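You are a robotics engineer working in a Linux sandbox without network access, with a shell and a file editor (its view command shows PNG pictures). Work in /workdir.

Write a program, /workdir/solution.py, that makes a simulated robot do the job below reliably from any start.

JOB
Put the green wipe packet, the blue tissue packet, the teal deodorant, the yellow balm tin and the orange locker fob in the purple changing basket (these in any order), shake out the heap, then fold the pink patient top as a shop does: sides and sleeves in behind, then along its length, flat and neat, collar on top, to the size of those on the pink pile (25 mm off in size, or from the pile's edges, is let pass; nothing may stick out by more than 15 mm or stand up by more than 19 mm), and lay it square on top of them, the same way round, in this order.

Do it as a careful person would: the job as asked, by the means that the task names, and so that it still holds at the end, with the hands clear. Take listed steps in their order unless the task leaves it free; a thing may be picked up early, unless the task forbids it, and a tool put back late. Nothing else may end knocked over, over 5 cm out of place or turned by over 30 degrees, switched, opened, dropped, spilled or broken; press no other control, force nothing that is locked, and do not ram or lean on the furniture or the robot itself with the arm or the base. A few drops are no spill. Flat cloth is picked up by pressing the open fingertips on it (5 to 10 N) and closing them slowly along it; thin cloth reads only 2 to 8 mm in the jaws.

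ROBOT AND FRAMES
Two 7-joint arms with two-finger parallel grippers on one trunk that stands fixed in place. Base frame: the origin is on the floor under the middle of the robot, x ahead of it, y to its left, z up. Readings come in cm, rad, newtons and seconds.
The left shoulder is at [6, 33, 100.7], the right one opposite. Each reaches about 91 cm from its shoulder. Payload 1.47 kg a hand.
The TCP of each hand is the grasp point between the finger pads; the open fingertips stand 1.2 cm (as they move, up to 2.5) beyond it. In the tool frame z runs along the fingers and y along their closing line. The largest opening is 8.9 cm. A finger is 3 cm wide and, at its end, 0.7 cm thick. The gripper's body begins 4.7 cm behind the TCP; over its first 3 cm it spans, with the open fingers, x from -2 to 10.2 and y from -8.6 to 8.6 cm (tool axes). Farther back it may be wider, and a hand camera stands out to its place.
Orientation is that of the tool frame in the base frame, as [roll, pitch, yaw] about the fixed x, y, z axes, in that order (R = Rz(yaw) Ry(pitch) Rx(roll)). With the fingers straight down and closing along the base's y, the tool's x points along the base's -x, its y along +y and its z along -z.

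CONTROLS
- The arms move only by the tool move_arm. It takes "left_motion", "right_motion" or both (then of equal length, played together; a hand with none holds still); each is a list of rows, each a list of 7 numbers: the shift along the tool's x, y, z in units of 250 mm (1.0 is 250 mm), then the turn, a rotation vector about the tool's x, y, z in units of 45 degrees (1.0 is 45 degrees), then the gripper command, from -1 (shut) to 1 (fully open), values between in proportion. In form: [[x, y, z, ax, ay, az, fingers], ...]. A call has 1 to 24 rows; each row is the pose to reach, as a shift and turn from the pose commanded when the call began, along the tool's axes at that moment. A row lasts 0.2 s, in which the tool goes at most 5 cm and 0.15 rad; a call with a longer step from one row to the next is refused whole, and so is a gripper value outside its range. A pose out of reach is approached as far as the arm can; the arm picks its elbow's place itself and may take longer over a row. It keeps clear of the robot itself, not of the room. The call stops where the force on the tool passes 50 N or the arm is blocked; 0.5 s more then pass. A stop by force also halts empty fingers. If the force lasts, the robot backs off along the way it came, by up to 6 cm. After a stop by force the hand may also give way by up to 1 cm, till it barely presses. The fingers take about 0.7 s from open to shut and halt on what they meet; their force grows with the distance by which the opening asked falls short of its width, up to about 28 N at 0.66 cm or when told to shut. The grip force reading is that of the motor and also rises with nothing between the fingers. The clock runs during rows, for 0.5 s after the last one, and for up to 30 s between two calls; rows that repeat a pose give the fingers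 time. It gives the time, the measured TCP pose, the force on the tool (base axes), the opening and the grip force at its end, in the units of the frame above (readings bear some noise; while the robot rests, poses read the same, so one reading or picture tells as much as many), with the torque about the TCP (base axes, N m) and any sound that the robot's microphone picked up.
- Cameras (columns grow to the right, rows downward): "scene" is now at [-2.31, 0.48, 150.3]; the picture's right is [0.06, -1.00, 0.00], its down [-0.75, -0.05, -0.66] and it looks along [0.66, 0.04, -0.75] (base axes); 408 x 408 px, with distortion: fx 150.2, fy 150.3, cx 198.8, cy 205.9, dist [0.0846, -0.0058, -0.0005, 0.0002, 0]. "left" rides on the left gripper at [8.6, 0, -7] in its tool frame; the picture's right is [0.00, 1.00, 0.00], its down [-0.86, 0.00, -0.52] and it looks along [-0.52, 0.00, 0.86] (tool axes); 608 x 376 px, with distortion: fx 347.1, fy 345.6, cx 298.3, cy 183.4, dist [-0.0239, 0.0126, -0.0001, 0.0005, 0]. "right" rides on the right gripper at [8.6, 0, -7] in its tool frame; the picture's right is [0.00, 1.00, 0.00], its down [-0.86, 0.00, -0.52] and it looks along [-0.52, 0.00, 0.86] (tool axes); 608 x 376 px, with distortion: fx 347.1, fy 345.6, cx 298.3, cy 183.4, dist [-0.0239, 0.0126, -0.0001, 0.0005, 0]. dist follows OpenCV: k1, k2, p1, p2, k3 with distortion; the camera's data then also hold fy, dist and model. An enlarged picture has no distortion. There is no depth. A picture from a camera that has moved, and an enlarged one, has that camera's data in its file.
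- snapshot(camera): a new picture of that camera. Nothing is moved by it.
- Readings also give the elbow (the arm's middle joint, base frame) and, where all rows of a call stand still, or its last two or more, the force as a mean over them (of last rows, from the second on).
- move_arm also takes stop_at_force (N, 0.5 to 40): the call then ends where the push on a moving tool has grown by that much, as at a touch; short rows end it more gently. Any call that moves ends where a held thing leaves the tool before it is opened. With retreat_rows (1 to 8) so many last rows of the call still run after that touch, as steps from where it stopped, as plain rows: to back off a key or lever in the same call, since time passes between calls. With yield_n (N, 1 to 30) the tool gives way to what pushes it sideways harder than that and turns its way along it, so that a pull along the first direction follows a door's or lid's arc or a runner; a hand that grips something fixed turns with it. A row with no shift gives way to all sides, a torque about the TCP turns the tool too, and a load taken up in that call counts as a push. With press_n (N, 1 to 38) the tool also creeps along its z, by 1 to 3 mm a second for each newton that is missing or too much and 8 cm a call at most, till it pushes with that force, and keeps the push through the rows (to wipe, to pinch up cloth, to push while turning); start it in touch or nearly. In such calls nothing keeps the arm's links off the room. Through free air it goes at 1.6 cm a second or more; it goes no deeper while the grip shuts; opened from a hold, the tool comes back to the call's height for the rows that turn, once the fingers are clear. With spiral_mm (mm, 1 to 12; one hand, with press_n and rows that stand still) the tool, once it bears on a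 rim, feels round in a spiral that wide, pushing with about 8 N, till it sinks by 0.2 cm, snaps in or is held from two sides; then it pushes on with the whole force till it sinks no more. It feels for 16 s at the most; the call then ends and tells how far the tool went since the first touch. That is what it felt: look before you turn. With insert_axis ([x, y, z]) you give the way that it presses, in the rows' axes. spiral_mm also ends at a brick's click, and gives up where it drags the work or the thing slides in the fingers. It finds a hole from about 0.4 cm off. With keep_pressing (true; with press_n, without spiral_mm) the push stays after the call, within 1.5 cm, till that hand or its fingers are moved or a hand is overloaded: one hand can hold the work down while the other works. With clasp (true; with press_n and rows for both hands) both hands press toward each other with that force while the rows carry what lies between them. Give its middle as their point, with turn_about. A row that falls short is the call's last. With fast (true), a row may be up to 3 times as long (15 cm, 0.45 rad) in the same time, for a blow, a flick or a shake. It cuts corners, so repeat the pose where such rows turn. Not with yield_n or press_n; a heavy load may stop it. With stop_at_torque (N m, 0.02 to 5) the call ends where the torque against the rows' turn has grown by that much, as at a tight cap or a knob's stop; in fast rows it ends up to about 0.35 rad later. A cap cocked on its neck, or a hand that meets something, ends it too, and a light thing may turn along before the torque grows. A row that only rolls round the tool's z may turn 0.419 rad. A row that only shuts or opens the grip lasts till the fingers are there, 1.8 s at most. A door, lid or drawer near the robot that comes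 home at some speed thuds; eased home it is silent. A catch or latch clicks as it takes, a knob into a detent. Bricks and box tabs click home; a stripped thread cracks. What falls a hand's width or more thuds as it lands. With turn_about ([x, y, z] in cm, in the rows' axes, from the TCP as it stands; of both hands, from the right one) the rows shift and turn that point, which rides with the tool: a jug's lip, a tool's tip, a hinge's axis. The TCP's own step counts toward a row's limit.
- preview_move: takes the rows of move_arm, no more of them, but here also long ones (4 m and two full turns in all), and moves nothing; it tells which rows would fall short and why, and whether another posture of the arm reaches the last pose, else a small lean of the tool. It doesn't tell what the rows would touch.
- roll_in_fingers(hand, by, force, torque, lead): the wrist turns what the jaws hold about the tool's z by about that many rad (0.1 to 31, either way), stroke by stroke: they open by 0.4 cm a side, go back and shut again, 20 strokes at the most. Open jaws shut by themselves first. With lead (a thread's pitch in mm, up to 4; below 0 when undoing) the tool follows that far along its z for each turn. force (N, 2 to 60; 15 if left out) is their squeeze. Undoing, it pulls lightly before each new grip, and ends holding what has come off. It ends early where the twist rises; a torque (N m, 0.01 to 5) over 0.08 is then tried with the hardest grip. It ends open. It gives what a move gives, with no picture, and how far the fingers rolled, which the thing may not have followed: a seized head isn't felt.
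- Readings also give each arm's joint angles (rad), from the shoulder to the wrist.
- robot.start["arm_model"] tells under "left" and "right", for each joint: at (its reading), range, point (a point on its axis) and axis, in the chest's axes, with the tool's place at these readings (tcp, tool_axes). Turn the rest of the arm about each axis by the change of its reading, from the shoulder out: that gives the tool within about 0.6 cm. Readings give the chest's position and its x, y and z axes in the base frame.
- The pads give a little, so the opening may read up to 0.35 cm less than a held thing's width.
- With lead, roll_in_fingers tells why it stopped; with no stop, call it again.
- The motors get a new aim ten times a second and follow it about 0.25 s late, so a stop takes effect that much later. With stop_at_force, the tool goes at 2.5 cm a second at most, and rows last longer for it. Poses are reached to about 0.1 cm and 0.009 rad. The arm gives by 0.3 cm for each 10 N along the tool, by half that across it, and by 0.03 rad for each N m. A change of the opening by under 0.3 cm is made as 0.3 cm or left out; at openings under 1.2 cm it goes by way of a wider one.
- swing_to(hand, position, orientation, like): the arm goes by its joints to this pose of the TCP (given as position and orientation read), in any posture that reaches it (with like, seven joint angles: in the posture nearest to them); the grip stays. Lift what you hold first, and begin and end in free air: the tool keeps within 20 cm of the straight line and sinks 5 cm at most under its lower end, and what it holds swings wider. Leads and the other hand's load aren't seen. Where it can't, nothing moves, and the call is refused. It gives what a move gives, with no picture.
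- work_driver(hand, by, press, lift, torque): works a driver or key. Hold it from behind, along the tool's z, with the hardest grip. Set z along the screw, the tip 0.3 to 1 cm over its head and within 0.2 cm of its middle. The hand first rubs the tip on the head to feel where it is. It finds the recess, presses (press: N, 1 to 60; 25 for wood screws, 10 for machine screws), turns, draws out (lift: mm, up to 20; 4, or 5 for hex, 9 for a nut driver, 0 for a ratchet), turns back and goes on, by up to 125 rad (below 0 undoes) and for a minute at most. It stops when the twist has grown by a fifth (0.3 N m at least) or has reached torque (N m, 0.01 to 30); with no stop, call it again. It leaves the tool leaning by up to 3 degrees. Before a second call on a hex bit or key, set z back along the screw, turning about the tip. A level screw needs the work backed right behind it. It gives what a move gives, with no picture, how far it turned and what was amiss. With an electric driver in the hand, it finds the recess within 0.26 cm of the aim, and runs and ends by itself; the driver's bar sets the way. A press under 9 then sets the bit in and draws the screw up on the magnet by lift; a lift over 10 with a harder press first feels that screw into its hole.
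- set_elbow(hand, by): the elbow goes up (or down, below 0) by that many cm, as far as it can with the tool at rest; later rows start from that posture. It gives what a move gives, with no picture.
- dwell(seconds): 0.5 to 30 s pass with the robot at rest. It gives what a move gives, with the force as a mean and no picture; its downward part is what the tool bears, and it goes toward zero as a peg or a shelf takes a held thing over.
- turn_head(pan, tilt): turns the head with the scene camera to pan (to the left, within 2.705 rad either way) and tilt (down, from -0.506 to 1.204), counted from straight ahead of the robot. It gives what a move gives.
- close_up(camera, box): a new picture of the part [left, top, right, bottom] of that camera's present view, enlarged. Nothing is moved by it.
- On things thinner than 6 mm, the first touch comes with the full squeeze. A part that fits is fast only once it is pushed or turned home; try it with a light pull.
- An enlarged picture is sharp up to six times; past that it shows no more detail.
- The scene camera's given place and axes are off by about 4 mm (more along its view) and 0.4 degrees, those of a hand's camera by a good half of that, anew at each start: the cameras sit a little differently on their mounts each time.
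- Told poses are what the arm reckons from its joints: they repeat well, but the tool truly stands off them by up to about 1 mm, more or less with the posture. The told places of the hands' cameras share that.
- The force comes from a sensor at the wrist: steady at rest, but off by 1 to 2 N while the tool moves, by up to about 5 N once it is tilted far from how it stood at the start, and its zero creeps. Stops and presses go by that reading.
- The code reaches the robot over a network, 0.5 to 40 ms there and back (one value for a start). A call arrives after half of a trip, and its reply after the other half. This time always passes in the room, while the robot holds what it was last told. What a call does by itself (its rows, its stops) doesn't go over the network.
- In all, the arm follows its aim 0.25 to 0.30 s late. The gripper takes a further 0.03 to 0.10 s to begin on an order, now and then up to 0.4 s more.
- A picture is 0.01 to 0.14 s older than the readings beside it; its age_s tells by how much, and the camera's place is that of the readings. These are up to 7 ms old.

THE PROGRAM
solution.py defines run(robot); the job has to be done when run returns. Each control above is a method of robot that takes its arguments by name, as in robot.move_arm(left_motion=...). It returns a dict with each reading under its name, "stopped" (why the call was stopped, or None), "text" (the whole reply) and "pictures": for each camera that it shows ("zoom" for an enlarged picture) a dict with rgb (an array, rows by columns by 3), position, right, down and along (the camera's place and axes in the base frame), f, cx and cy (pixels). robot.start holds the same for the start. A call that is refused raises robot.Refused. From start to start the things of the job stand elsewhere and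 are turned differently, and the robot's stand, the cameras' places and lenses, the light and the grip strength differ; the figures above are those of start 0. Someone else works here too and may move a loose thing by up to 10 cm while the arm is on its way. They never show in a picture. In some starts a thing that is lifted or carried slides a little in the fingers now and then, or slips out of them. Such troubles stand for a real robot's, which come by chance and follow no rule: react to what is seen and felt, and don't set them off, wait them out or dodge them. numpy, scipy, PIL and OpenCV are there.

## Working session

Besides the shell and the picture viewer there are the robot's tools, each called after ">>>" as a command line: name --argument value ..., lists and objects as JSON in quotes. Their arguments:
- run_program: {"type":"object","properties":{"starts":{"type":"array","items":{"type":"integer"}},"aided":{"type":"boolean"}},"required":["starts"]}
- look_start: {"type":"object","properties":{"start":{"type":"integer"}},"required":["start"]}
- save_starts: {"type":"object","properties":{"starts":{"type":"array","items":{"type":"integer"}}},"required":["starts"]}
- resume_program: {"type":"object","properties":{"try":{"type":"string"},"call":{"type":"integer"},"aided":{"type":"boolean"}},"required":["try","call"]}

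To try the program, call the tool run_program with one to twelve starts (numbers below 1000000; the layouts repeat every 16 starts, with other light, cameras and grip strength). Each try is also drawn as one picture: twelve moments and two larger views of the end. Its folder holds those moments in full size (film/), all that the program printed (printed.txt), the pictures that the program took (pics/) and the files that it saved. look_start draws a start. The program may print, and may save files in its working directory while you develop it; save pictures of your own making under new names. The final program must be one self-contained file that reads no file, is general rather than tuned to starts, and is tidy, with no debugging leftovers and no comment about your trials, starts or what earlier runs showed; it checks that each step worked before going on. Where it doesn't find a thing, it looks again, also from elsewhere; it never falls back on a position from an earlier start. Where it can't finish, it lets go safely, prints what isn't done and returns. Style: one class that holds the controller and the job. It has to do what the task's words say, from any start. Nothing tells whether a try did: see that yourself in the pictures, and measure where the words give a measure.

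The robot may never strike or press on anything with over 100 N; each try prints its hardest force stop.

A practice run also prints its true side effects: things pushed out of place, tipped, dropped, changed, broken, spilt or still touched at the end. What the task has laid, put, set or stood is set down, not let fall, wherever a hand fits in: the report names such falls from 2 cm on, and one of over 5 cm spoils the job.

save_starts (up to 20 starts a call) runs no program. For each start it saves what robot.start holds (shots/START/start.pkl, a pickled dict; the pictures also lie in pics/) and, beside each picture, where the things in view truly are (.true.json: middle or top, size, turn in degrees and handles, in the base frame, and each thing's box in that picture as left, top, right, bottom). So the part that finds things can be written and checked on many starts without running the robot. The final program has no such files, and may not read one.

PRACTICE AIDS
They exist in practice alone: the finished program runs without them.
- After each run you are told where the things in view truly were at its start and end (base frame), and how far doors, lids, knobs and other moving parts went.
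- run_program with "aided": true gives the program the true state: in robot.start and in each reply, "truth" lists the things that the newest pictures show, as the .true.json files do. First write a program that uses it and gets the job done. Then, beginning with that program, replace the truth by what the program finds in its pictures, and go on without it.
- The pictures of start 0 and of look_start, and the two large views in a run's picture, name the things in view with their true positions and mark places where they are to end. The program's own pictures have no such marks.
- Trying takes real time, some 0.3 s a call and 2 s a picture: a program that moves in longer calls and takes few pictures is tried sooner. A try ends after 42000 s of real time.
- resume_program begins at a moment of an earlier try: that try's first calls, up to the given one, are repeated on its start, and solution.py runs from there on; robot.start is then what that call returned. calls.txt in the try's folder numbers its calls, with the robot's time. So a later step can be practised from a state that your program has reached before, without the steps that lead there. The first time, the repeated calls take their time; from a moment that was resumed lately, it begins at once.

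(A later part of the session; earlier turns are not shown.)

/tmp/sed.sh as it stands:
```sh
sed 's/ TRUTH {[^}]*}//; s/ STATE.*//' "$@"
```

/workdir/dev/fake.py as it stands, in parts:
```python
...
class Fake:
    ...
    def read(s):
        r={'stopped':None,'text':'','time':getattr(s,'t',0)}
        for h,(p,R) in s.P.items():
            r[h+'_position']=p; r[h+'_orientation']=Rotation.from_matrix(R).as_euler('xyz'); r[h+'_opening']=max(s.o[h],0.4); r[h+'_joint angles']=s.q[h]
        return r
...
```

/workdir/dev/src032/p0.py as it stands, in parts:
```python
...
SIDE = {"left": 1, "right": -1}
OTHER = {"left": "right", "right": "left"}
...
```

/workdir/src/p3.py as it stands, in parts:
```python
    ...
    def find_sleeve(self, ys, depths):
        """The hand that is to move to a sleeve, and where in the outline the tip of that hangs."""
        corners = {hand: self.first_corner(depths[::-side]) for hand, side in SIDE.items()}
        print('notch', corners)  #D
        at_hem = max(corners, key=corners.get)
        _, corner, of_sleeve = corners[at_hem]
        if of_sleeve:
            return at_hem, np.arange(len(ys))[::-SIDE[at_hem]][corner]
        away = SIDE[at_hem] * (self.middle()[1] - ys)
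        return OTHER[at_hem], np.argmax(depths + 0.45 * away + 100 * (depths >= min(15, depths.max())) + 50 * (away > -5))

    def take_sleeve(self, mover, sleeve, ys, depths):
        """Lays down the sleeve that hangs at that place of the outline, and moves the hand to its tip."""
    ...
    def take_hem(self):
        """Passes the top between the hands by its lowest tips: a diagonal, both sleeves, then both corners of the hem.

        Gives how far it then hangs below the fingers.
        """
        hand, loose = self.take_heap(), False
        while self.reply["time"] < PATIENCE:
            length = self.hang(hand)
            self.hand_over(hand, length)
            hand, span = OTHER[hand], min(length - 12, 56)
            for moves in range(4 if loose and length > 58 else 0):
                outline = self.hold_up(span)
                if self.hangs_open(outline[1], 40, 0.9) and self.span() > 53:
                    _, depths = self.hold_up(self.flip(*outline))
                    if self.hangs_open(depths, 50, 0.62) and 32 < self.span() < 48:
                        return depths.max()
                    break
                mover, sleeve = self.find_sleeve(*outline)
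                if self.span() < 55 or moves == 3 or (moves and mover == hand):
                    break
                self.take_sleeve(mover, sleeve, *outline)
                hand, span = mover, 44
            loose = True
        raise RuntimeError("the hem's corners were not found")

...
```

View /tmp/m.png

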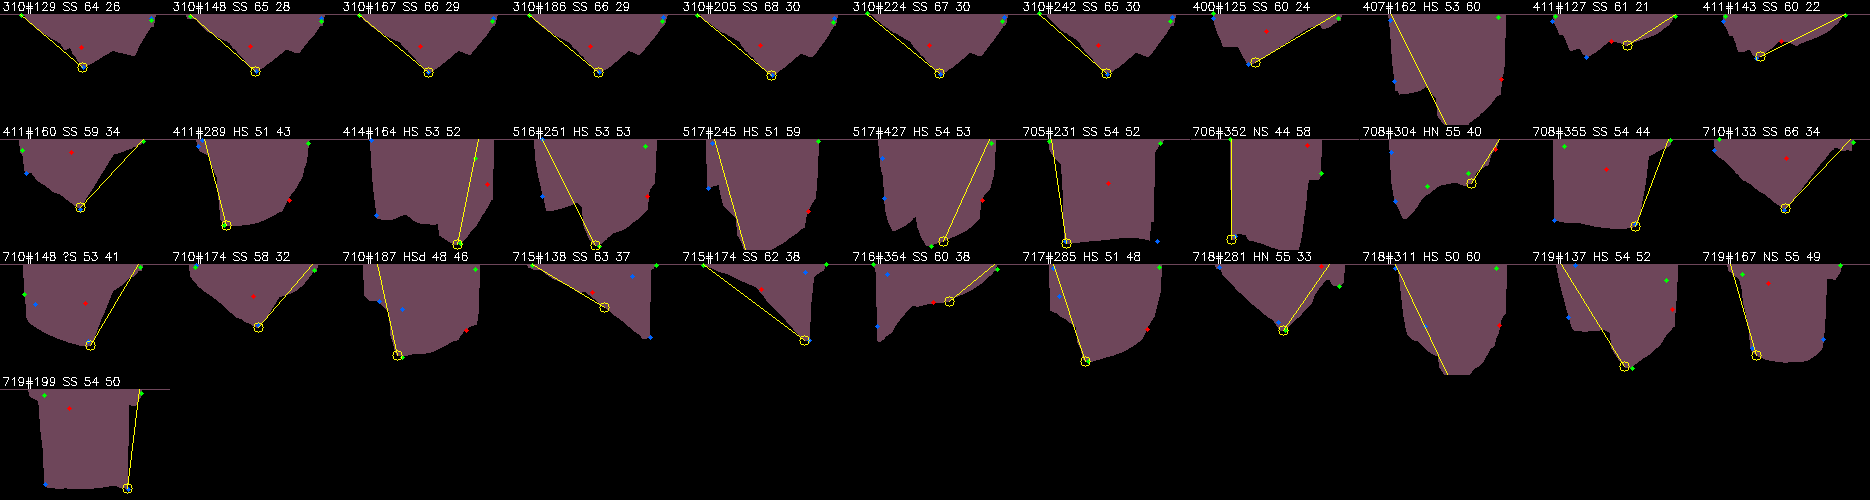

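```bash
cd /workdir; python3 - <<'EOF'
s=open('src/p3.py').read()
s=s.replace('''        """The hand that is to move to a sleeve, and where in the outline the tip of that hangs."""''','''        """The hand that is to move to a sleeve, where in the outline that hangs, and how many sleeves are then held."""''')
s=s.replace("return at_hem, np.arange(len(ys))[::-SIDE[at_hem]][corner]","return at_hem, np.arange(len(ys))[::-SIDE[at_hem]][corner], 2")
s=s.replace("+ 50 * (away > -5))\n","+ 50 * (away > -5)), 1\n")
s=s.replace('''            hand, span = OTHER[hand], min(length - 12, 56)
            for moves in range(4 if loose and length > 58 else 0):
''','''            hand, span, held = OTHER[hand], min(length - 12, 56), 0
            while loose and length > 58:
''')
s=s.replace('''                mover, sleeve = self.find_sleeve(*outline)
                if self.span() < 55 or moves == 3 or (moves and mover == hand):
                    break
                self.take_sleeve(mover, sleeve, *outline)
                hand, span = mover, 44
''','''                mover, sleeve, sleeves = self.find_sleeve(*outline)
                if self.span() < 55 or sleeves <= held:
                    break
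                self.take_sleeve(mover, sleeve, *outline)
                hand, span, held = mover, 44, sleeves
''')
open('src/p3.py','w').write(s)
EOF
sh dev/sed.sh runs/032_start718/log.txt | awk '/== lay_out/{f=1} f' | cut -c1-210 | tail -95
```

```text
== lay_out after call 362 t 709.1
#363 12249s move_arm t 710.3 late 0.1 | l [ 62.   39.3 139.4] F [ 0.  -1.2  0. ] o 0.76 | r [ 62.2   0.5 139.4] F [-0.3  1.7  0.8] o 0.55 
#364 12308s move_arm t 713.6 late 0.2 | l [62.7 39.5 86.5] F [ 0.  -2.4  0.1] o 0.76 | r [63.   0.2 86.8] F [-0.6  1.9  1.7] o 0.6 
#365 12338s move_arm t 715.0 late 0.1 | l [52.7 36.3 81.4] F [ 0.  -2.6  0.2] o 0.76 | r [53.  -3.1 81.5] F [0.1 2.4 0.5] o 0.55 
#366 12339s close_up
laid out 110.7999999999998 2453.12 [(36.36), (43.96), (42.160000000000004), (44.92), (46.04), (51.44), (32.8)]
== take_side after call 366 t 715.0
#367 12373s move_arm t 716.8 late 0.5 | l [52.8 32.4 79.5] F [-0.2  0.   0.7] o 0.71 | r [51.  -4.3 90.1] F [-0.6  0.3  0.9] o 3.96 
#368 12401s move_arm t 718.1 late 0.2 | r [54.2  7.1 95.4] F [-0.5  0.4  0.9] o 8.83 
#369 12402s snapshot
bare 0.13940677966101694
#370 12441s move_arm t 720.3 late 0.1 | r [51.1  7.5 77. ] F [-1.   0.7  6.6] o 6.05 
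#371 12597s move_arm t 728.2 late 5.6 | r [51.1  7.3 76.7] F [-0.8  0.2  6.1] o 0.48 
#372 12616s move_arm t 729.1 late 0.2 | r [50.9  7.3 77.8] F [-0.4  0.3  0.4] o 0.48 
pinch {'right': ([51.0, 7.6, 74.0], 0.48)}
#373 12674s move_arm t 732.1 late 0.3 | l [29.7 41.2 79.5] F [ 0.4 -0.3 -0.2] o 0.71 | r [27.9 16.3 83.9] F [-0.1  0.1  0.2] o 0.48 
#374 12725s move_arm t 735.5 late 1.3 | l [ 45.8  40.1 103.4] F [-0.1 -0.1  0.2] o 4.05 
#375 12768s move_arm t 738.2 late 0.8 | l [ 73.9  26.7 101.5] F [-0.1 -0.2  0.3] o 8.83 
#376 12769s snapshot
neck (([85.8, 27.1]), (0.06981317007977318), (0.10098379276742639)) front 0.2910936
#377 12807s move_arm t 740.8 late 0.7 | l [81.8 14.7 76.9] F [-0.3 -0.5 -0.3] o 5.96 
#378 12821s move_arm t 741.8 late -1.3 | l [81.9 14.7 76.9] F [-0.3 -0.3  2.4] o 4.99 stops so far: 1 stopped in row 3 (left hand): the arm was blocked (arm near the other arm); the commanded pose is now the me
#379 12849s move_arm t 743.9 late 1.4 | l [81.9 14.6 78.1] F [-0.2 -0.1  0.2] o 0.0 stops so far: 1
pinch {'left': ([81.8, 14.3, 74.0], 0.0)}
#380 12872s move_arm t 745.6 late 0.6 | l [80.5 14.7 82.8] F [-0.1 -0.3  0. ] o 6.0 stops so far: 1
#381 12887s move_arm t 746.7 late 0.0 | l [80.6 14.2 77.6] F [-0.5 -0.1  1.1] o 6.0 stops so far: 1
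#382 13048s move_arm t 755.5 late 6.5 | l [80.8 14.3 77.1] F [-0.8  1.   7.1] o 0.48 stops so far: 1
#383 13074s move_arm t 756.4 late 0.2 | l [80.5 14.3 77.8] F [-0.3 -0.1  0.1] o 0.48 stops so far: 1
pinch {'left': ([80.3, 14.3, 74.0], 0.48)}
== turn_side after call 383 t 756.4
#384 13220s move_arm t 761.0 late 0.1 | l [ 70.7  37.5 125.5] F [-0.2 -0.5 -0.5] o 0.48 | r [ 70.9 -16.8 125.7] F [-0.5  0.9  1.5] o 0.44 stops so far: 1
#385 13242s move_arm t 761.7 late 0.0 | l [ 70.8  38.2 125.4] F [-0.3 -0.9 -0.3] o 0.48 | r [ 71.  -17.6 125.6] F [-0.2  0.7  0.1] o 0.44 stops so far: 1
stretch 55.8 0.1
#386 13264s move_arm t 762.6 late 0.2 | l [ 70.8  39.1 125.5] F [-0.2 -1.5 -0.6] o 0.48 | r [ 71.  -18.4 125.5] F [-0.5  1.3  0.5] o 0.44 stops so far: 1
stretch 57.4 0.7
#387 13282s move_arm t 763.4 late 0.1 | l [ 70.8  39.9 125.5] F [-0.2 -2.6 -0.6] o 0.48 | r [ 71.  -19.1 125.5] F [-0.1  2.9  0.4] o 0.44 stops so far: 1
stretch 59.0 2.0
#388 13374s move_arm t 766.7 late 0.2 | l [ 70.8  39.9 125.5] F [-0.1 -2.4 -0.7] o 0.48 | r [ 71.  -19.2 125.5] F [-0.2  2.3  0.6] o 0.44 stops so far: 1
== turn_over after call 388 t 766.7
#389 13375s close_up
outline ('left', 'right') 59.0 [ 0  0  0  0  0  9 27 28 28 28 28 29 30 32 33 34 34 34 34 42 44 46 48 46 40 34 26 18  0  0  0  0  0]
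#390 13512s move_arm t 771.7 late 0.3 | l [49.8 45.8 77.7] F [ 0.5 -2.3  1.1] o 0.48 | r [ 48.  -13.1  82. ] F [-0.2  2.2  0.6] o 0.32 stops so far: 1
#391 13555s move_arm t 772.6 late 0.2 | l [49.7 45.1 77.7] F [-0.1 -0.3  1. ] o 0.48 | r [ 48.  -12.4  82.1] F [-0.4  0.7  0.6] o 0.32 stops so far: 1
#392 13617s move_arm t 776.3 late 0.4 | l [ 51.8  58.4 103.4] F [ 0.2 -0.3 -0.2] o 5.96 | r [ 52.1 -21.4 103.6] F [-0.4  0.3  0.6] o 6.05 stops so far: 1
#393 13618s move_arm t 777.7 late 0.1 | l [ 62.5  45.2 104.4] F [ 0.  -0.1  0.1] o 8.88 stops so far: 1
#394 13620s snapshot
neck (([59.7, 48.6]), (1.4660765716752369), (0.2023002767716594)) front 0.43449378
#395 13669s move_arm t 781.6 late 1.0 | l [71.4 42.4 76.7] F [-0.3 -0.4  0. ] o 5.96 | r [71.4 -9.7 81. ] F [-0.7  0.1  0.5] o 6.05 stops so far: 1
#396 14010s move_arm t 789.3 late 5.4 | l [71.6 42.4 76.7] F [-0.7 -0.6  7. ] o 0.55 | r [71.6 -9.6 81. ] F [-0.5  0.6  6.9] o 0.53 stops so far: 1
#397 14068s move_arm t 790.9 late 0.9 | l [71.3 42.4 77.5] F [-0.6 -0.5  0. ] o 0.53 | r [71.4 -9.7 81.9] F [-0.4  0.5  0.8] o 0.48 stops so far: 1
pinch {'left': ([71.6, 42.5, 74.0], 0.53), 'right': ([71.5, -9.7, 78.3], 0.48)}
#398 14131s move_arm t 793.7 late 0.1 | l [ 70.8  46.5 125.3] F [ 0.4 -0.4 -1.4] o 0.53 | r [ 70.9  -6.  125.2] F [0.3 0.9 0. ] o 0.48 stops so far: 1
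#399 14151s move_arm t 795.2 late 0.8 | l [ 70.7  47.2 125.4] F [-0.4 -0.9 -0.5] o 0.53 | r [ 70.8  -6.9 125.3] F [-0.4  0.9  0.6] o 0.48 stops so far: 1
stretch 53.9 0.2
#400 14162s move_arm t 796.1 late 0.2 | l [ 70.7  48.  125.5] F [-0.3 -1.1 -0.3] o 0.53 | r [ 70.8  -7.6 125.2] F [-0.3  0.9  0. ] o 0.48 stops so far: 1
stretch 55.5 0.4
#401 14172s move_arm t 796.8 late -0.0 | l [ 70.7  48.8 125.4] F [-0.2 -2.  -0.3] o 0.53 | r [ 70.8  -8.4 125.1] F [-0.3  2.1  0.3] o 0.48 stops so far: 1
stretch 57.1 1.4
#402 14184s move_arm t 797.7 late 0.2 | l [ 70.7  49.1 125.4] F [-0.3 -2.7 -0.9] o 0.53 | r [ 70.8  -8.7 125.2] F [-0.3  2.6  0. ] o 0.48 stops so far: 1
#403 14228s move_arm t 801.0 late 0.2 | l [ 70.7  49.2 125.5] F [-0.1 -2.5 -0.5] o 0.53 | r [ 70.8  -8.8 125.2] F [-0.4  2.5  0.3] o 0.48 stops so far: 1
== fold_sides after call 403 t 801.0
#404 14316s move_arm t 806.3 late -0.0 | l [61.  36.3 91.9] F [-0.1 -1.8  0.1] o 0.53 | r [ 61.6 -21.4  93.5] F [-0.5  2.4  0.5] o 0.37 stops so far: 1
#405 14352s move_arm t 807.9 late 0.1 | l [71.8 36.3 78.4] F [-0.1 -2.3  0.7] o 0.53 | r [ 73.4 -21.3  82.6] F [-0.8  2.7  1.1] o 0.37 stops so far: 1
#406 14352s close_up
lacks [(1.0831091507428567), (1.1837155437587512)]
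#407 14375s move_arm t 808.8 late 0.2 | l [71.8 35.6 77.5] F [-0.3 -0.5  0.2] o 0.53 | r [ 73.4 -20.6  81.8] F [-0.8  1.3  2.3] o 0.37 stops so far: 1
#408 14407s move_arm t 813.3 late 1.2 | l [ 51.9  58.5 103.4] F [-0.2 -0.2  0.1] o 6.05 | r [ 52.  -21.5 103.4] F [-0.5  0.1  0.6] o 5.96 stops so far: 1
== find_crease after call 408 t 813.3
#409 14409s move_arm t 815.5 late 0.1 | l [ 63.   23.7 109.3] F [-0.3 -0.2  0. ] o 8.88 stops so far: 1
#410 14410s snapshot
neck (([63. , 41.2]), (1.5009831567151235), (0.19621133704335814)) front 0.9251606
strip 7.400535564498194 [50.2 50.  50.  50.  49.8 49.8 50.  50.2] [76.  76.  75.8 75.8 75.8 75.8 75.4 75.2] [25.8 26.  25.8 25.8 26.  26.  25.4 25. ] -0.013988095238094552 True
== take_crease after call 410 t 815.5
#411 14412s move_arm t 818.0 late 1.0 | l [47.8 23.4 95.4] F [-0.2 -0.4  0.1] o 8.88 stops so far: 1
#412 14426s move_arm t 821.1 late 0.4 | l [56.1  7.3 77.1] F [ 0.  -0.6  2.3] o 7.52 | r [70.5  7.5 76.7] F [-0.4  0.2  1. ] o 7.43 stops so far: 1
#413 14479s move_arm t 823.4 late -0.0 | l [56.2  7.4 77.8] F [-0.3 -0.2  2.9] o 4.53 | r [70.5  7.6 77.1] F [-0.6 -0.2  2.7] o 4.49 stops so far: 1 stopped in row 5 (left hand): the held thing left the tool; t
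#414 14507s move_arm t 824.7 late 0.6 | l [56.3  7.4 79.2] F [-0.3 -0.1 -0.1] o 0.21 | r [70.6  7.6 78.5] F [-0.6  0.   0.7] o 0.32 stops so far: 1
pinch {'left': ([56.4, 7.3, 74.0], 0.21), 'right': ([69.7, 7.5, 74.0], 0.32)}
#415 14539s move_arm t 826.2 late 0.6 | l [55.   7.4 82.3] F [-0.2 -0.5  0.3] o 7.52 left hand out of reach, approached as far as the arm can: row 2 (row 2: the arm would meet the other arm; short by 1.4 cm and
#416 14554s move_arm t 827.0 late -0.3 | l [55.   7.4 82.4] F [-0.1 -0.3  0. ] o 7.52 left hand out of reach, approached as far as the arm can: row 1 (row 1: the arm would meet the other arm; short by 1.8 cm an
pinch {'left': ([57.4, 7.3, 74.0], 7.52)}
#417 14575s move_arm t 828.0 late 0.1 | l [55.   7.4 82.4] F [-0.2 -0.4  0.1] o 7.52 left hand out of reach, approached as far as the arm can: row 2 (row 2: the arm would meet the other arm; short by 4.8 cm and
#418 14592s move_arm t 828.7 late -0.4 | l [55.   7.4 82.4] F [-0.2 -0.4  0.1] o 7.52 left hand out of reach, approached as far as the arm can: row 1 (row 1: the arm would meet the other arm; short by 2.3 cm an
pinch {'left': ([58.4, 7.3, 74.0], 7.52)}
#419 14613s move_arm t 829.7 late 0.1 | l [55.   7.4 82.4] F [-0.2 -0.3  0. ] o 7.52 left hand out of reach, approached as far as the arm can: row 2 (row 2: the arm would meet the other arm; short by 4.8 cm and
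Mishap: the top could not be pinched.
#420 14664s move_arm t 832.0 late 0.8 | r [71.1 10.1 79.5] F [-1.  -0.3  0.9] o 0.32 right hand out of reach, approached as far as the arm can: row 3 (row 3: the arm would meet the other arm; short by 1.4 cm an
#421 14686s move_arm t 833.7 late 0.6 | r [68.8  9.2 88. ] F [-0.7  0.4  1. ] o 4.05 stops so far: 1
#422 14689s move_arm t 838.2 late 1.0 | l [ 42.1  58.  107.8] F [-0.3 -0.3 -0.2] o 8.88 | r [ 41.9 -52.  108. ] F [-0.2  0.   0.6] o 8.88 stops so far: 1
Not done: the top is not folded on the pile.
```

```bash
cd /workdir; cat dev/dbg.py dev/views.py dev/idx.py dev/sed.sh; ls runs/032_start718/pics | tail -30
```

```text
import time
_log = open('log.txt', 'w')
def print(*a):
    _log.write(' '.join(map(str, a))+'\n'); _log.flush()
np.set_printoptions(precision=1, suppress=True, linewidth=250)
class Spy:
    def __init__(s, robot):
        s._r = robot; s.start = robot.start; s.Refused = robot.Refused; s.n = 0; s.truth = {}; s.t0 = time.time(); s.t = 0
    def __getattr__(s, name):
        f = getattr(s._r, name)
        def call(**kw):
            r = f(**kw); s.n += 1; msg = ''
            for t in r.get('truth') or []:
                if t['name'] != 'folded pink top' or t['centre'][2] > 76.5: s.truth[t['name']] = t
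                if t['name'] == 'pink patient top': msg += ' TRUTH '+str({k: v for k, v in t.items() if k in ('own_corners', 'neck', 'top_z', 'lies_open', 'corners')})
            if 'time' in r:
                rows = max(len(kw.get(h+'_motion', [])) for h in ('left', 'right'))
                msg += f" t {r['time']} late {r['time']-s.t-rows*0.2-0.5:.1f}"; s.t = r['time']
                for h in ('left', 'right'):
                    if h+'_motion' in kw or kw.get('hand') == h:
                        msg += f" | {h[0]} {np.array(r[h+'_position'])} F {np.array(r[h+'_contact_force'])} o {r[h+'_opening']} j {np.array(r[h+'_joint angles'])}"
                msg += ' '+' '.join(l for l in r['text'].split('\n') if not l.startswith(('time', 'left_', 'right_', 'chest', 'head', 'left joints', 'right joints')))[:260]
            print(f'#{s.n} {time.time()-s.t0:.0f}s {name}{msg}')
            return r
        return call
def views(j):
    print('== views'); j.zoom([(*j.pile[0] - 26, TABLE), (*j.pile[0] + 26, TABLE)])
    for dy in (-6, 6):
        j.go({'right': ((j.pile[0][0] - 15, j.pile[0][1] + dy, 116), j.tool(0, 36), WIDE)}); j.snapshot('right')
def spot(j, u, v, h, jaws=2.0):
    c, a = j.pile[:2]
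    return {'right': ((*(c + j.turned(a) @ (u - 18, v)), PILE_TOP + 2.45 + h), j.tool(np.degrees(a), 0), jaws)}
def pats(j):
    print('== pats'); j.go(spot(j, 10, -12.6, 5.5))
    for group in ([(10, -12.6), (5.5, -12.3), (1.5, -12)], [(1.2, -6), (1.2, 0), (1.2, 6)], [(10, 12.6), (5.5, 12.3), (1.5, 12)]):
        j.go(*[spot(j, u, v, h) for u, v in group for h in (5.2, 2, 0.55, 0.55, 5.2)])
def brush(j):
    print('== brush')
    for side in (-1, 1):
        j.go(spot(j, 8, 6 * side, 6, 0), *[leg for u, w in ((8, 8), (3, 1.5)) for leg in (spot(j, u, 7 * side, 5, 0), spot(j, u, 8 * side, 2, 0), spot(j, w, 15.5 * side, 1.8, 0), spot(j, w, 15.5 * side, 6, 0))], step=3)
def hard(j):
    print('== hard')
    for side in (-1, 1):
        j.go(spot(j, 1.5, 12 * side, 6), spot(j, 1.5, 12 * side, 1.0)); j.go(spot(j, 1.5, 12 * side, 1.0), rest=7, press_n=25); j.go(spot(j, 1.5, 12 * side, 6))
import re, glob, os, sys, ast, numpy as np
def index(run):
    """list of dicts for every log line; picture calls get 'file'"""
    files = sorted(f for f in glob.glob(run + '/pics/*.png') if not os.path.basename(f).startswith('000'))
    out = []; k = len(files) - len(re.findall(r'^#\d+ \d+s (?:snapshot|close_up)', open(run + '/log.txt').read(), re.M)); k = max(k, 0)
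    for l in open(run + '/log.txt'):
        l = l.rstrip('\n'); d = dict(line=l)
        m = re.match(r'#(\d+) (\d+)s (\w+)', l)
        if m:
            d.update(n=int(m[1]), real=int(m[2]), call=m[3])
            t = re.search(r"TRUTH (\{.*?\})", l)
            if t: d['truth'] = ast.literal_eval(t[1])
            for h in 'lr':
                p = re.search(r'\| %s \[(.*?)\] F \[(.*?)\] o ([\d.]+)' % h, l)
                if p: d[h] = np.array(p[1].split(), float); d[h + 'F'] = np.array(p[2].split(), float); d[h + 'o'] = float(p[3])
            t = re.search(r' t ([\d.]+) late', l)
            if t: d['t'] = float(t[1])
            if m[3] in ('snapshot', 'close_up') and k < len(files): d['file'] = files[k]; k += 1
        out.append(d)
    return out
def before(idx, prefix):
    res = []; last = None
    for d in idx:
        if 'file' in d: last = d
        if d['line'].startswith(prefix): res.append((last, d['line']))
    return res
def montage(items, out, cols, H):
    import cv2
    ims = []
    for f, label in items:
        im = cv2.imread(f); im = cv2.resize(im, (int(im.shape[1] * H / im.shape[0]), H), interpolation=cv2.INTER_AREA)
        cv2.putText(im, label, (3, 13), 0, 0.42, (0, 255, 255), 1); ims.append(im)
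    rows = [np.hstack(ims[i:i + cols]) for i in range(0, len(ims), cols)]
    W = max(r.shape[1] for r in rows)
    cv2.imwrite(out, np.vstack([np.pad(r, ((0, 0), (0, W - r.shape[1]), (0, 0))) for r in rows]))
sed 's/ TRUTH {[^}]*}//; s/ STATE.*//; s/np.float64//g; s/array//g; s/ j \[[^]]*\]//g' "$@"
356_zoom.json
356_zoom.png
361_zoom.json
361_zoom.png
363_zoom.json
363_zoom.png
376_zoom.json
376_zoom.png
380_zoom.json
380_zoom.png
396_zoom.json
396_zoom.png
400_zoom.json
400_zoom.png
410_zoom.json
410_zoom.png
414_zoom.json
414_zoom.png
417_right.json
417_right.png
425_left.json
425_left.png
438_zoom.json
438_zoom.png
444_left.json
444_left.png
456_zoom.json
456_zoom.png
460_left.json
460_left.png
```

```bash
cd /workdir; for r in runs/029* runs/030* runs/032*; do sh dev/sed.sh $r/log.txt | awk -v r=${r: -3} '/^== /{st=$2} /stopped in row|out of reach|refused/{ s=$0; sub(/.*stopped in row/,"STOP row",s); sub(/.*hand out of reach, approached as far as the arm can:/,"REACH",s); print r, st, $1, substr(s,1,110)}'; done | grep -v "^[0-9]*  *#" | cut -c1-150
```

```text
513 lay_on_pile #300 REACH row 1
515 lay_on_pile #224 REACH row 1
516 lay_on_pile #346 REACH row 1
517 hang #249 STOP row 4 (right hand): the held thing left the tool; the commanded pose is now the measured one
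520 hold_up #156 STOP row 4 (right hand): the held thing left the tool; the commanded pose is now the measured one
522 lay_on_pile #213 REACH row 1
524 lay_on_pile #198 REACH row 1
516 TEST #59 STOP row 2 (left hand): the force on the tool changed by as much as was asked; the commanded pose now lies on 
516 TEST #68 STOP row 2 (left hand): the force on the tool changed by as much as was asked; the commanded pose now lies on 
516 TEST #84 STOP row 2 (left hand): the force on the tool changed by as much as was asked; the commanded pose now lies on 
516 TEST #98 STOP row 2 (left hand): the force on the tool changed by as much as was asked; the commanded pose now lies on 
600 TEST #85 STOP row 2 (left hand): the force on the tool changed by as much as was asked; the commanded pose now lies on 
600 TEST #94 STOP row 2 (left hand): the force on the tool changed by as much as was asked; the commanded pose now lies on 
601 TEST #76 STOP row 2 (left hand): the force on the tool changed by as much as was asked; the commanded pose now lies on 
601 TEST #90 STOP row 2 (left hand): the force on the tool changed by as much as was asked; the commanded pose now lies on 
603 TEST #76 STOP row 2 (left hand): the force on the tool changed by as much as was asked; the commanded pose now lies on 
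603 TEST #90 STOP row 2 (left hand): the force on the tool changed by as much as was asked; the commanded pose now lies on 
604 TEST #85 STOP row 2 (left hand): the force on the tool changed by as much as was asked; the commanded pose now lies on 
604 TEST #94 STOP row 2 (left hand): the force on the tool changed by as much as was asked; the commanded pose now lies on 
605 TEST #85 STOP row 2 (left hand): the force on the tool changed by as much as was asked; the commanded pose now lies on 
605 TEST #99 STOP row 2 (left hand): the force on the tool changed by as much as was asked; the commanded pose now lies on 
606 TEST #80 STOP row 2 (left hand): the force on the tool changed by as much as was asked; the commanded pose now lies on 
606 TEST #94 STOP row 2 (left hand): the force on the tool changed by as much as was asked; the commanded pose now lies on 
607 TEST #90 STOP row 2 (left hand): the force on the tool changed by as much as was asked; the commanded pose now lies on 
607 TEST #104 STOP row 2 (left hand): the force on the tool changed by as much as was asked; the commanded pose now lies on 
607 TEST #118 STOP row 2 (left hand): the force on the tool changed by as much as was asked; the commanded pose now lies on 
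607 TEST #132 STOP row 2 (left hand): the force on the tool changed by as much as was asked; the commanded pose now lies on 
608 TEST #95 STOP row 2 (left hand): the force on the tool changed by as much as was asked; the commanded pose now lies on 
608 TEST #104 STOP row 2 (left hand): the force on the tool changed by as much as was asked; the commanded pose now lies on 
609 TEST #87 STOP row 2 (left hand): the force on the tool changed by as much as was asked; the commanded pose now lies on 
609 TEST #101 STOP row 2 (left hand): the force on the tool changed by as much as was asked; the commanded pose now lies on 
610 TEST #87 STOP row 2 (left hand): the force on the tool changed by as much as was asked; the commanded pose now lies on 
610 TEST #96 STOP row 2 (left hand): the force on the tool changed by as much as was asked; the commanded pose now lies on 
705 hold_up #241 STOP row 1 (right hand): the held thing left the tool; the commanded pose is now the measured one
705 lay_on_pile #352 REACH row 1
710 hang #190 STOP row 9 (left hand): the held thing left the tool; the commanded pose is now the measured one
710 hold_up #371 STOP row 6 (left hand): the held thing left the tool; the commanded pose is now the measured one
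711 hang #111 STOP row 7 (right hand): the held thing left the tool; the commanded pose is now the measured one
713 hang #233 STOP row 4 (right hand): the held thing left the tool; the commanded pose is now the measured one
718 take_side #378 STOP row 3 (left hand): the arm was blocked (arm near the other arm); the commanded pose is now the measured o
718 take_crease #413 STOP row 5 (left hand): the held thing left the tool; the commanded pose is now the measured one
718 take_crease #415 REACH row 2 (row 2: the arm would meet the other arm; short by 1.4 cm and 0.0 rad) stops so far: 1
718 take_crease #416 REACH row 1 (row 1: the arm would meet the other arm; short by 1.8 cm and 0.017 rad) stops so far: 1
718 take_crease #417 REACH row 2 (row 2: the arm would meet the other arm; short by 4.8 cm and 0.0 rad) stops so far: 1
718 take_crease #418 REACH row 1 (row 1: the arm would meet the other arm; short by 2.3 cm and 0.017 rad) stops so far: 1
718 take_crease #419 REACH row 2 (row 2: the arm would meet the other arm; short by 4.8 cm and 0.0 rad) stops so far: 1
718 take_crease #420 REACH row 3 (row 3: the arm would meet the other arm; short by 1.4 cm and 0.14 rad) stops so far: 1
719 lay_on_pile #258 REACH row 1
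```

```bash
cd /workdir; for r in runs/029* runs/032*; do sed 's/ TRUTH {[^}]*}//; s/ STATE.*//; s/ F \[[^]]*\]//g' $r/log.txt | awk -v r=${r: -3} '/^== /{st=$2; k=0} /^#/{k++; if(st=="take_crease" && k==2) print r, $0}' | sed 's/move_arm.*late//' ; done | cut -c1-200; echo; for r in runs/029* runs/032*; do sed 's/ TRUTH {[^}]*}//; s/ STATE.*//; s/ F \[[^]]*\]//g' $r/log.txt | awk -v r=${r: -3} '/^== /{st=$2; k=0} /^neck/{k=1} /^#/{if(st=="take_side" && / r \[2[0-9]\./){s=$0; sub(/.*\| r/,"| r",s)} if(st=="take_side" && k==1) {print r, $0, s; k=0}}' | sed 's/move_arm.*late//' ; done | cut -c1-200; cat dev/kin.py | head -60; ls dev
```

```text
512 #191 9326s  0.9 | l [56.  -6.8 77.2] o 7.45 j [ 0.4  0.7  0.4  1.8 -1.4  0.6  1.8] | r [71.4 -7.3 77.5] o 7.48 j [ 0.3  0.9  0.1  1.3 -0.2  0.8  0.5] 
513 #294 15748s  0.9 | l [56.6  3.3 77.9] o 7.49 j [-1.8 -0.7  2.4  2.2  0.4 -0.1  0.5] | r [71.4  3.5 77.5] o 7.49 j [ 0.5  1.1  0.   0.9 -0.2  1.   0.6] 
515 #213 11335s  0.9 | l [56.4 -1.1 77.3] o 7.49 j [ 0.1  0.7  0.6  1.9 -1.6  0.7  1.9] | r [70.7 -1.  77.5] o 7.49 j [ 0.4  1.   0.1  1.2 -0.2  0.8  0.6] 
516 #335 15751s  0.1 | l [57.1 -2.4 76.8] o 7.51 j [ 0.4  0.6  0.2  1.9 -1.4  0.5  1.9] | r [71.8 -3.  77.4] o 7.47 j [ 0.4  1.   0.1  1.2 -0.2  0.8  0.6] 
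519 #390 20774s  0.2 | l [57.5 -4.9 77. ] o 7.47 j [ 0.4  0.7  0.3  1.8 -1.4  0.6  1.9] | r [71.9 -4.6 76.7] o 7.44 j [ 0.4  1.   0.1  1.2 -0.2  0.8  0.5] 
520 #254 14357s  0.9 | l [59.3 -8.7 77. ] o 7.49 j [ 0.6  0.8  0.1  1.6 -1.1  0.6  1.7] | r [74.3 -7.6 77.3] o 7.45 j [ 0.3  1.   0.1  1.1 -0.2  0.8  0.4] 
522 #202 9073s  0.2 | l [56.9  0.4 77.2] o 7.48 j [ 0.1  0.7  0.6  2.  -1.6  0.6  1.9] | r [71.5  0.5 77.4] o 7.52 j [ 0.5  1.1  0.1  1.  -0.2  0.9  0.6] 
523 #191 9965s  0.9 | l [57.1 -1.4 77.2] o 7.47 j [ 0.1  0.7  0.6  1.9 -1.6  0.7  1.9] | r [71.5 -0.8 77.7] o 7.53 j [ 0.4  1.   0.1  1.1 -0.2  0.8  0.6] 
524 #192 9713s  0.9 | l [58.7 -1.3 77.1] o 7.52 j [ 0.2  0.7  0.4  1.9 -1.5  0.6  1.8] | r [75.8 -1.2 77.5] o 7.52 j [ 0.4  1.2  0.1  0.8 -0.2  0.9  0.5] 
525 #203 10351s  1.0 | l [55.8 -7.7 77. ] o 7.48 j [ 0.5  0.7  0.3  1.8 -1.4  0.6  1.8] | r [71.7 -8.2 77.4] o 7.45 j [ 0.3  0.9  0.1  1.3 -0.2  0.7  0.5] 
526 #221 13398s  0.3 | l [56.7  6.  77.4] o 7.52 j [-0.1  0.6  0.7  2.1 -1.7  0.6  1.9] | r [72.   5.9 76.6] o 7.48 j [ 0.5  1.2  0.1  0.7 -0.3  1.   0.7] 
705 #346 12926s  1.0 | l [56.1  6.8 77.4] o 7.49 j [-0.2  0.6  0.8  2.1 -1.8  0.7  1.9] | r [70.3  7.1 76.8] o 7.42 j [ 0.6  1.2  0.1  0.8 -0.2  1.   0.7] 
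706 #191 5506s  0.2 | l [55.9 -2.  77.3] o 7.48 j [ 0.2  0.7  0.5  1.9 -1.6  0.6  1.9] | r [69.2 -2.  77.3] o 7.53 j [ 0.4  0.9  0.1  1.3 -0.2  0.8  0.6] 
709 #190 5847s  0.2 | l [54.6 -4.4 77.2] o 7.45 j [ 0.2  0.7  0.6  1.9 -1.5  0.7  1.9] | r [69.9 -4.2 77.2] o 7.53 j [ 0.4  0.9  0.1  1.3 -0.2  0.7  0.6] 
711 #263 8204s  0.2 | l [57.  -5.1 77. ] o 7.48 j [ 0.5  0.7  0.2  1.8 -1.3  0.5  1.8] | r [70.8 -4.8 76.7] o 7.44 j [ 0.3  0.9  0.1  1.3 -0.2  0.8  0.5] 
713 #188 5527s  0.8 | l [56.2 -7.7 77.3] o 7.47 j [ 0.4  0.7  0.4  1.8 -1.4  0.7  1.8] | r [70.9 -7.3 77.6] o 7.56 j [ 0.3  0.9  0.1  1.4 -0.2  0.7  0.5] 
715 #305 10994s  0.2 | l [56.1 -0.4 77.1] o 7.49 j [ 0.5  0.6  0.2  2.  -1.4  0.4  1.9] | r [69.3 -0.6 77.3] o 7.49 j [ 0.5  0.9  0.1  1.2 -0.2  0.8  0.6] 
716 #185 6062s  0.9 | l [55.7 -3.2 77.3] o 7.53 j [ 0.2  0.7  0.5  1.9 -1.5  0.7  1.9] | r [70.  -3.  77.3] o 7.47 j [ 0.4  0.9  0.1  1.3 -0.2  0.8  0.6] 
717 #184 5742s  0.9 | l [55.5 -5.6 77.2] o 7.47 j [ 0.4  0.7  0.4  1.9 -1.5  0.6  1.9] | r [70.1 -5.5 77.7] o 7.47 j [ 0.4  0.9  0.1  1.4 -0.2  0.7  0.6] 
717 #368 14228s  0.2 | l [55.  -6.8 77.3] o 7.47 j [ 0.6  0.6  0.1  1.9 -1.3  0.5  1.8] | r [70.5 -6.8 77.5] o 7.52 j [ 0.3  0.9  0.1  1.4 -0.2  0.7  0.6] 
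718 #412 14426s  0.4 | l [56.1  7.3 77.1] o 7.52 j [ 0.1  0.5  0.4  2.1 -1.7  0.4  2. ] | r [70.5  7.5 76.7] o 7.43 j [ 0.6  1.2 -0.1  0.8 -0.   1.   0.6] stops so far: 1
719 #247 8075s  0.4 | l [56.2 -2.8 77.1] o 7.48 j [ 0.5  0.6  0.2  1.9 -1.3  0.5  1.9] | r [70.5 -2.  77.5] o 7.52 j [ 0.4  1.   0.1  1.2 -0.2  0.8  0.5] 

512 #171 8034s  1.1 | l [81.8 -2.5 76.7] o 5.96 j [ 0.7  1.3 -0.5  0.9 -1.1  0.2  1.8]  | r [27.8  2.7 83.9] o 0.39 j [ 0.7  0.   0.4  2.4 -0.   0.7  1. ] 
513 #275 15312s  1.7 | l [78.9  3.4 76.8] o 5.97 j [ 0.2  1.2  0.4  1.  -0.9  0.6  1. ]  | r [27.9 15.5 84.1] o 0.43 j [ 1.   0.4  0.1  2.  -0.1  0.8  1.2] 
515 #195 10086s  0.7 | l [81.6  3.4 76.7] o 6.0 j [ 0.4  1.2  0.   1.  -0.9  0.4  1.1]  | r [27.9 10.6 84.1] o 0.65 j [ 0.9  0.2  0.2  2.1 -0.1  0.8  1.2] 
516 #315 15261s  1.1 | l [83.1  7.8 77.1] o 5.95 j [ 0.5  1.2 -0.2  1.1 -0.5  0.2  0.9]  | r [27.9  9.  83.9] o 0.56 j [ 0.8  0.2  0.3  2.2 -0.1  0.8  1.1] 
517 #342 18804s  0.9 | l [81.6  1.2 76.7] o 5.96 j [ 0.6  1.2 -0.3  1.  -0.9  0.2  1.4]  | r [27.9  5.5 83.9] o 0.48 j [ 0.6  0.1  0.4  2.3 -0.1  0.7  1.1] 
519 #356 19570s  0.8 | l [82.1 -1.  76.5] o 5.99 j [ 0.6  1.3 -0.4  0.9 -1.3  0.2  1.9]  | r [27.8  3.7 83.7] o 0.44 j [ 0.7  0.1  0.4  2.4 -0.   0.7  1.1] 
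520 #230 13493s  0.5 | l [81.2  2.6 76.8] o 6.0 j [ 0.5  1.2 -0.2  1.1 -0.5  0.3  1. ]  | r [27.8  3.8 84. ] o 0.68 j [ 0.6  0.1  0.5  2.4 -0.   0.7  1.1] 
522 #181 7803s  0.6 | l [82.7  7.9 76.8] o 6.01 j [ 0.3  1.1 -0.   1.1 -0.8  0.3  1. ]  | r [28.1 12.5 84. ] o 0.4 j [ 0.9  0.3  0.2  2.1 -0.1  0.8  1.2] 
523 #172 8788s  0.7 | l [83.2  6.2 76.8] o 5.97 j [ 0.4  1.2 -0.1  1.1 -0.9  0.2  1.2]  | r [27.9 10.6 84. ] o 0.63 j [ 0.9  0.2  0.2  2.1 -0.1  0.8  1.2] 
524 #171 8529s  0.3 | l [80.6  5.1 76.8] o 6.05 j [ 0.3  1.1  0.1  1.1 -0.6  0.4  0.9]  | r [27.9  4.9 83.9] o 0.43 j [ 0.8  0.1  0.3  2.3 -0.   0.7  1.1] 
525 #184 8930s  0.3 | l [78.   3.4 76.8] o 5.97 j [ 0.3  1.1  0.2  1.1 -0.6  0.6  0.8]  | r [27.9  4.4 84.4] o 0.72 j [ 0.7  0.1  0.3  2.3 -0.   0.8  1.1] 
526 #185 11129s  0.3 | l [83.2 11.4 76.8] o 6.0 j [ 0.2  1.1  0.2  1.1 -0.8  0.4  0.8]  | r [27.9 15.9 84. ] o 0.48 j [ 1.   0.4  0.2  1.9 -0.1  0.8  1.2] 
705 #316 11704s  0.5 | l [84.1 12.3 76.8] o 6.02 j [ 0.2  1.2  0.1  1.1 -0.9  0.3  0.9]  | r [27.9 16.  83.7] o 0.38 j [ 1.   0.4  0.2  1.9 -0.1  0.8  1.2] 
706 #174 4757s  0.6 | l [81.4  2.6 76.8] o 5.99 j [ 0.4  1.2  0.   1.  -0.9  0.4  1.2]  | r [27.8 10.3 84. ] o 0.56 j [ 0.9  0.2  0.3  2.1 -0.1  0.8  1.2] 
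709 #173 5124s  0.7 | l [80.5 -0.4 76.8] o 6.01 j [ 0.5  1.2 -0.1  1.  -1.   0.3  1.3]  | r [27.8  7.9 83.9] o 0.43 j [ 0.8  0.2  0.3  2.2 -0.1  0.7  1.1] 
711 #227 6950s  1.1 | l [82.3  3.5 76.7] o 6.0 j [ 0.6  1.2 -0.4  1.1 -0.4  0.2  1. ]  | r [27.9  4.8 83.9] o 0.36 j [ 0.7  0.1  0.3  2.3 -0.   0.7  1.1] 
713 #171 4921s  0.6 | l [79.9 -3.1 76.7] o 6.01 j [ 0.6  1.2 -0.2  1.  -1.   0.3  1.5]  | r [27.9  5.  84. ] o 0.68 j [ 0.7  0.1  0.3  2.3 -0.   0.7  1.1] 
713 #327 11088s  0.6 | l [82.   2.  76.7] o 6.01 j [ 0.6  1.2 -0.5  1.1 -0.9  0.1  1.5]  | r [27.9  4.2 84. ] o 0.65 j [ 0.6  0.1  0.5  2.4 -0.   0.7  1.1] 
715 #288 10437s  0.6 | l [82.4 11.2 76.9] o 5.95 j [ 0.4  1.1 -0.1  1.2 -0.2  0.3  0.6]  | r [27.9 11.1 83.8] o 0.35 j [ 0.8  0.3  0.4  2.1 -0.1  0.8  1.2] 
716 #168 5295s  1.0 | l [81.4  2.4 76.8] o 6.01 j [ 0.4  1.2 -0.1  1.  -0.8  0.3  1.2]  | r [27.9  6.  84.2] o 0.78 j [ 0.7  0.1  0.3  2.3 -0.1  0.7  1.1] 
717 #167 4992s  1.0 | l [82.7  5.2 76.9] o 5.96 j [ 0.5  1.2 -0.2  1.1 -0.8  0.2  1.2]  | r [27.8  5.5 84.1] o 0.39 j [ 0.7  0.1  0.3  2.3 -0.   0.7  1.1] 
717 #351 13388s  0.9 | l [82.9  5.6 76.8] o 6.0 j [ 0.6  1.2 -0.4  1.1 -0.4  0.2  0.9]  | r [27.9  5.6 83.9] o 0.44 j [ 0.7  0.1  0.3  2.3 -0.1  0.7  1.1] 
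718 #377 12807s  0.7 | l [81.8 14.7 76.9] o 5.96 j [ 0.2  1.1  0.1  1.1 -0.4  0.5  0.5]  | r [27.9 16.3 83.9] o 0.48 j [ 0.9  0.4  0.3  1.9 -0.1  0.9  1.2] 
719 #228 7423s  1.1 | l [81.6  9.6 76.8] o 6.0 j [ 0.4  1.1 -0.1  1.1 -0.3  0.4  0.6]  | r [27.9 11.1 84. ] o 0.68 j [ 0.9  0.3  0.2  2.1 -0.1  0.8  1.2] 
import numpy as np, pickle
from scipy.spatial.transform import Rotation as Rot
S=pickle.load(open('/workdir/shots/0/start.pkl','rb'))
class Arm:
    def __init__(s,h):
        m=S['arm_model'][h]; s.at=np.array(m['at']); s.rng=np.array(m['range']); s.P=np.array(m['point'])+[0,0,100.7]; s.A=np.array(m['axis']); s.A/=np.linalg.norm(s.A,axis=1)[:,None]
        s.t=np.array(m['tcp'])+[0,0,100.7]; s.R=np.array(m['tool_axes']).T
    def fk(s,q):
        R=np.eye(3); t=np.zeros(3); P=[];A=[]
        for i in range(7):
            P.append(R@s.P[i]+t); A.append(R@s.A[i])
            Ri=Rot.from_rotvec(s.A[i]*(q[i]-s.at[i])).as_matrix()
            t=t+R@(s.P[i]-Ri@s.P[i]); R=R@Ri
        return R@s.t+t, R@s.R, np.array(P), np.array(A)
    def ik(s,p,R,q,it=150):
        q=np.array(q,float)
        for _ in range(it):
            t,Rt,P,A=s.fk(q); e=np.r_[p-t, 25*Rot.from_matrix(R@Rt.T).as_rotvec()]
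            if np.linalg.norm(e)<0.02: break
            J=np.vstack([np.cross(A,t-P).T,25*A.T]); d=J.T@np.linalg.solve(J@J.T+2*np.eye(6),e)
            q=np.clip(q+d*min(1,0.3/np.abs(d).max()),s.rng[:,0],s.rng[:,1])
        return q,np.linalg.norm(e)
def tool(az,lean,spin=0):
    # leaning outward along azimuth az, camera on the upper side
    R0=np.diag([1.0,-1.0,-1.0])
    return (Rot.from_euler('z',az)*Rot.from_euler('y',-lean)).as_matrix()@R0@Rot.from_euler('z',spin).as_matrix()
if __name__=='__main__':
    a=Arm('right')
    for z in (75,80,100,120,140,160):
        out=[]
        for lean in (0,15,30,45,60,75,90,110,130):
            q=np.array([0,0.2,0,1.2,0,1.0,0]); best=None
            for r in np.arange(40,95,0.5):
                q2,e=a.ik(np.array([6+r,-33,z]),tool(0,np.radians(lean)),q)
                if e<0.1: best=r; q=q2
            out.append(best)
        print(z,out)
_state.py
all.py
base.py
bk.py
build.py
chain.py
cl.py
cl2.py
cloth1.py
cls.py
col.py
dbg.py
dry.py
e1.py
e2.py
e3.py
e4.py
e5.py
e6.py
fake.py
fl3.py
fl4.py
fl5.py
g1.py
gaps.py
ghost.py
hang.py
hangv.py
hd.py
hd2.py
hd3.py
hd4.py
hd5.py
hemv.py
holdbig.py
holds.py
holds032.pkl
holds2.py
holds_old.pkl
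hp.py
hp2.py
hs.py
hs2.py
hs3.py
hs4.py
hs5.py
hs6.py
hs7.py
hs8.py
hv.py
idx.py
kin.py
last.sh
lay.py
lib0.py
log.txt
lv.py
mk.sh
mkstate.py
mont.py
neck2.py
neck3.py
neck4.py
necks.py
nv.py
off.py
optfling.py
optfling2.py
optfling3.py
optswing.py
optswing2.py
optswing3.py
prev.py
prof.py
pv.py
r1.py
rl.py
rl2.py
sed.sh
seq.py
sk.py
sleevev.py
sq.py
src016
src020
src025
src026
src027
src029
src032
stage.py
stereo.py
sw3.py
sw4.py
times.py
tips.py
tipv.py
top.py
top2.py
tr.py
trailv.py
turnv.py
tv.py
util.py
views.py
x1.py
x2.py
x3.py
x4.py
x5.py
```

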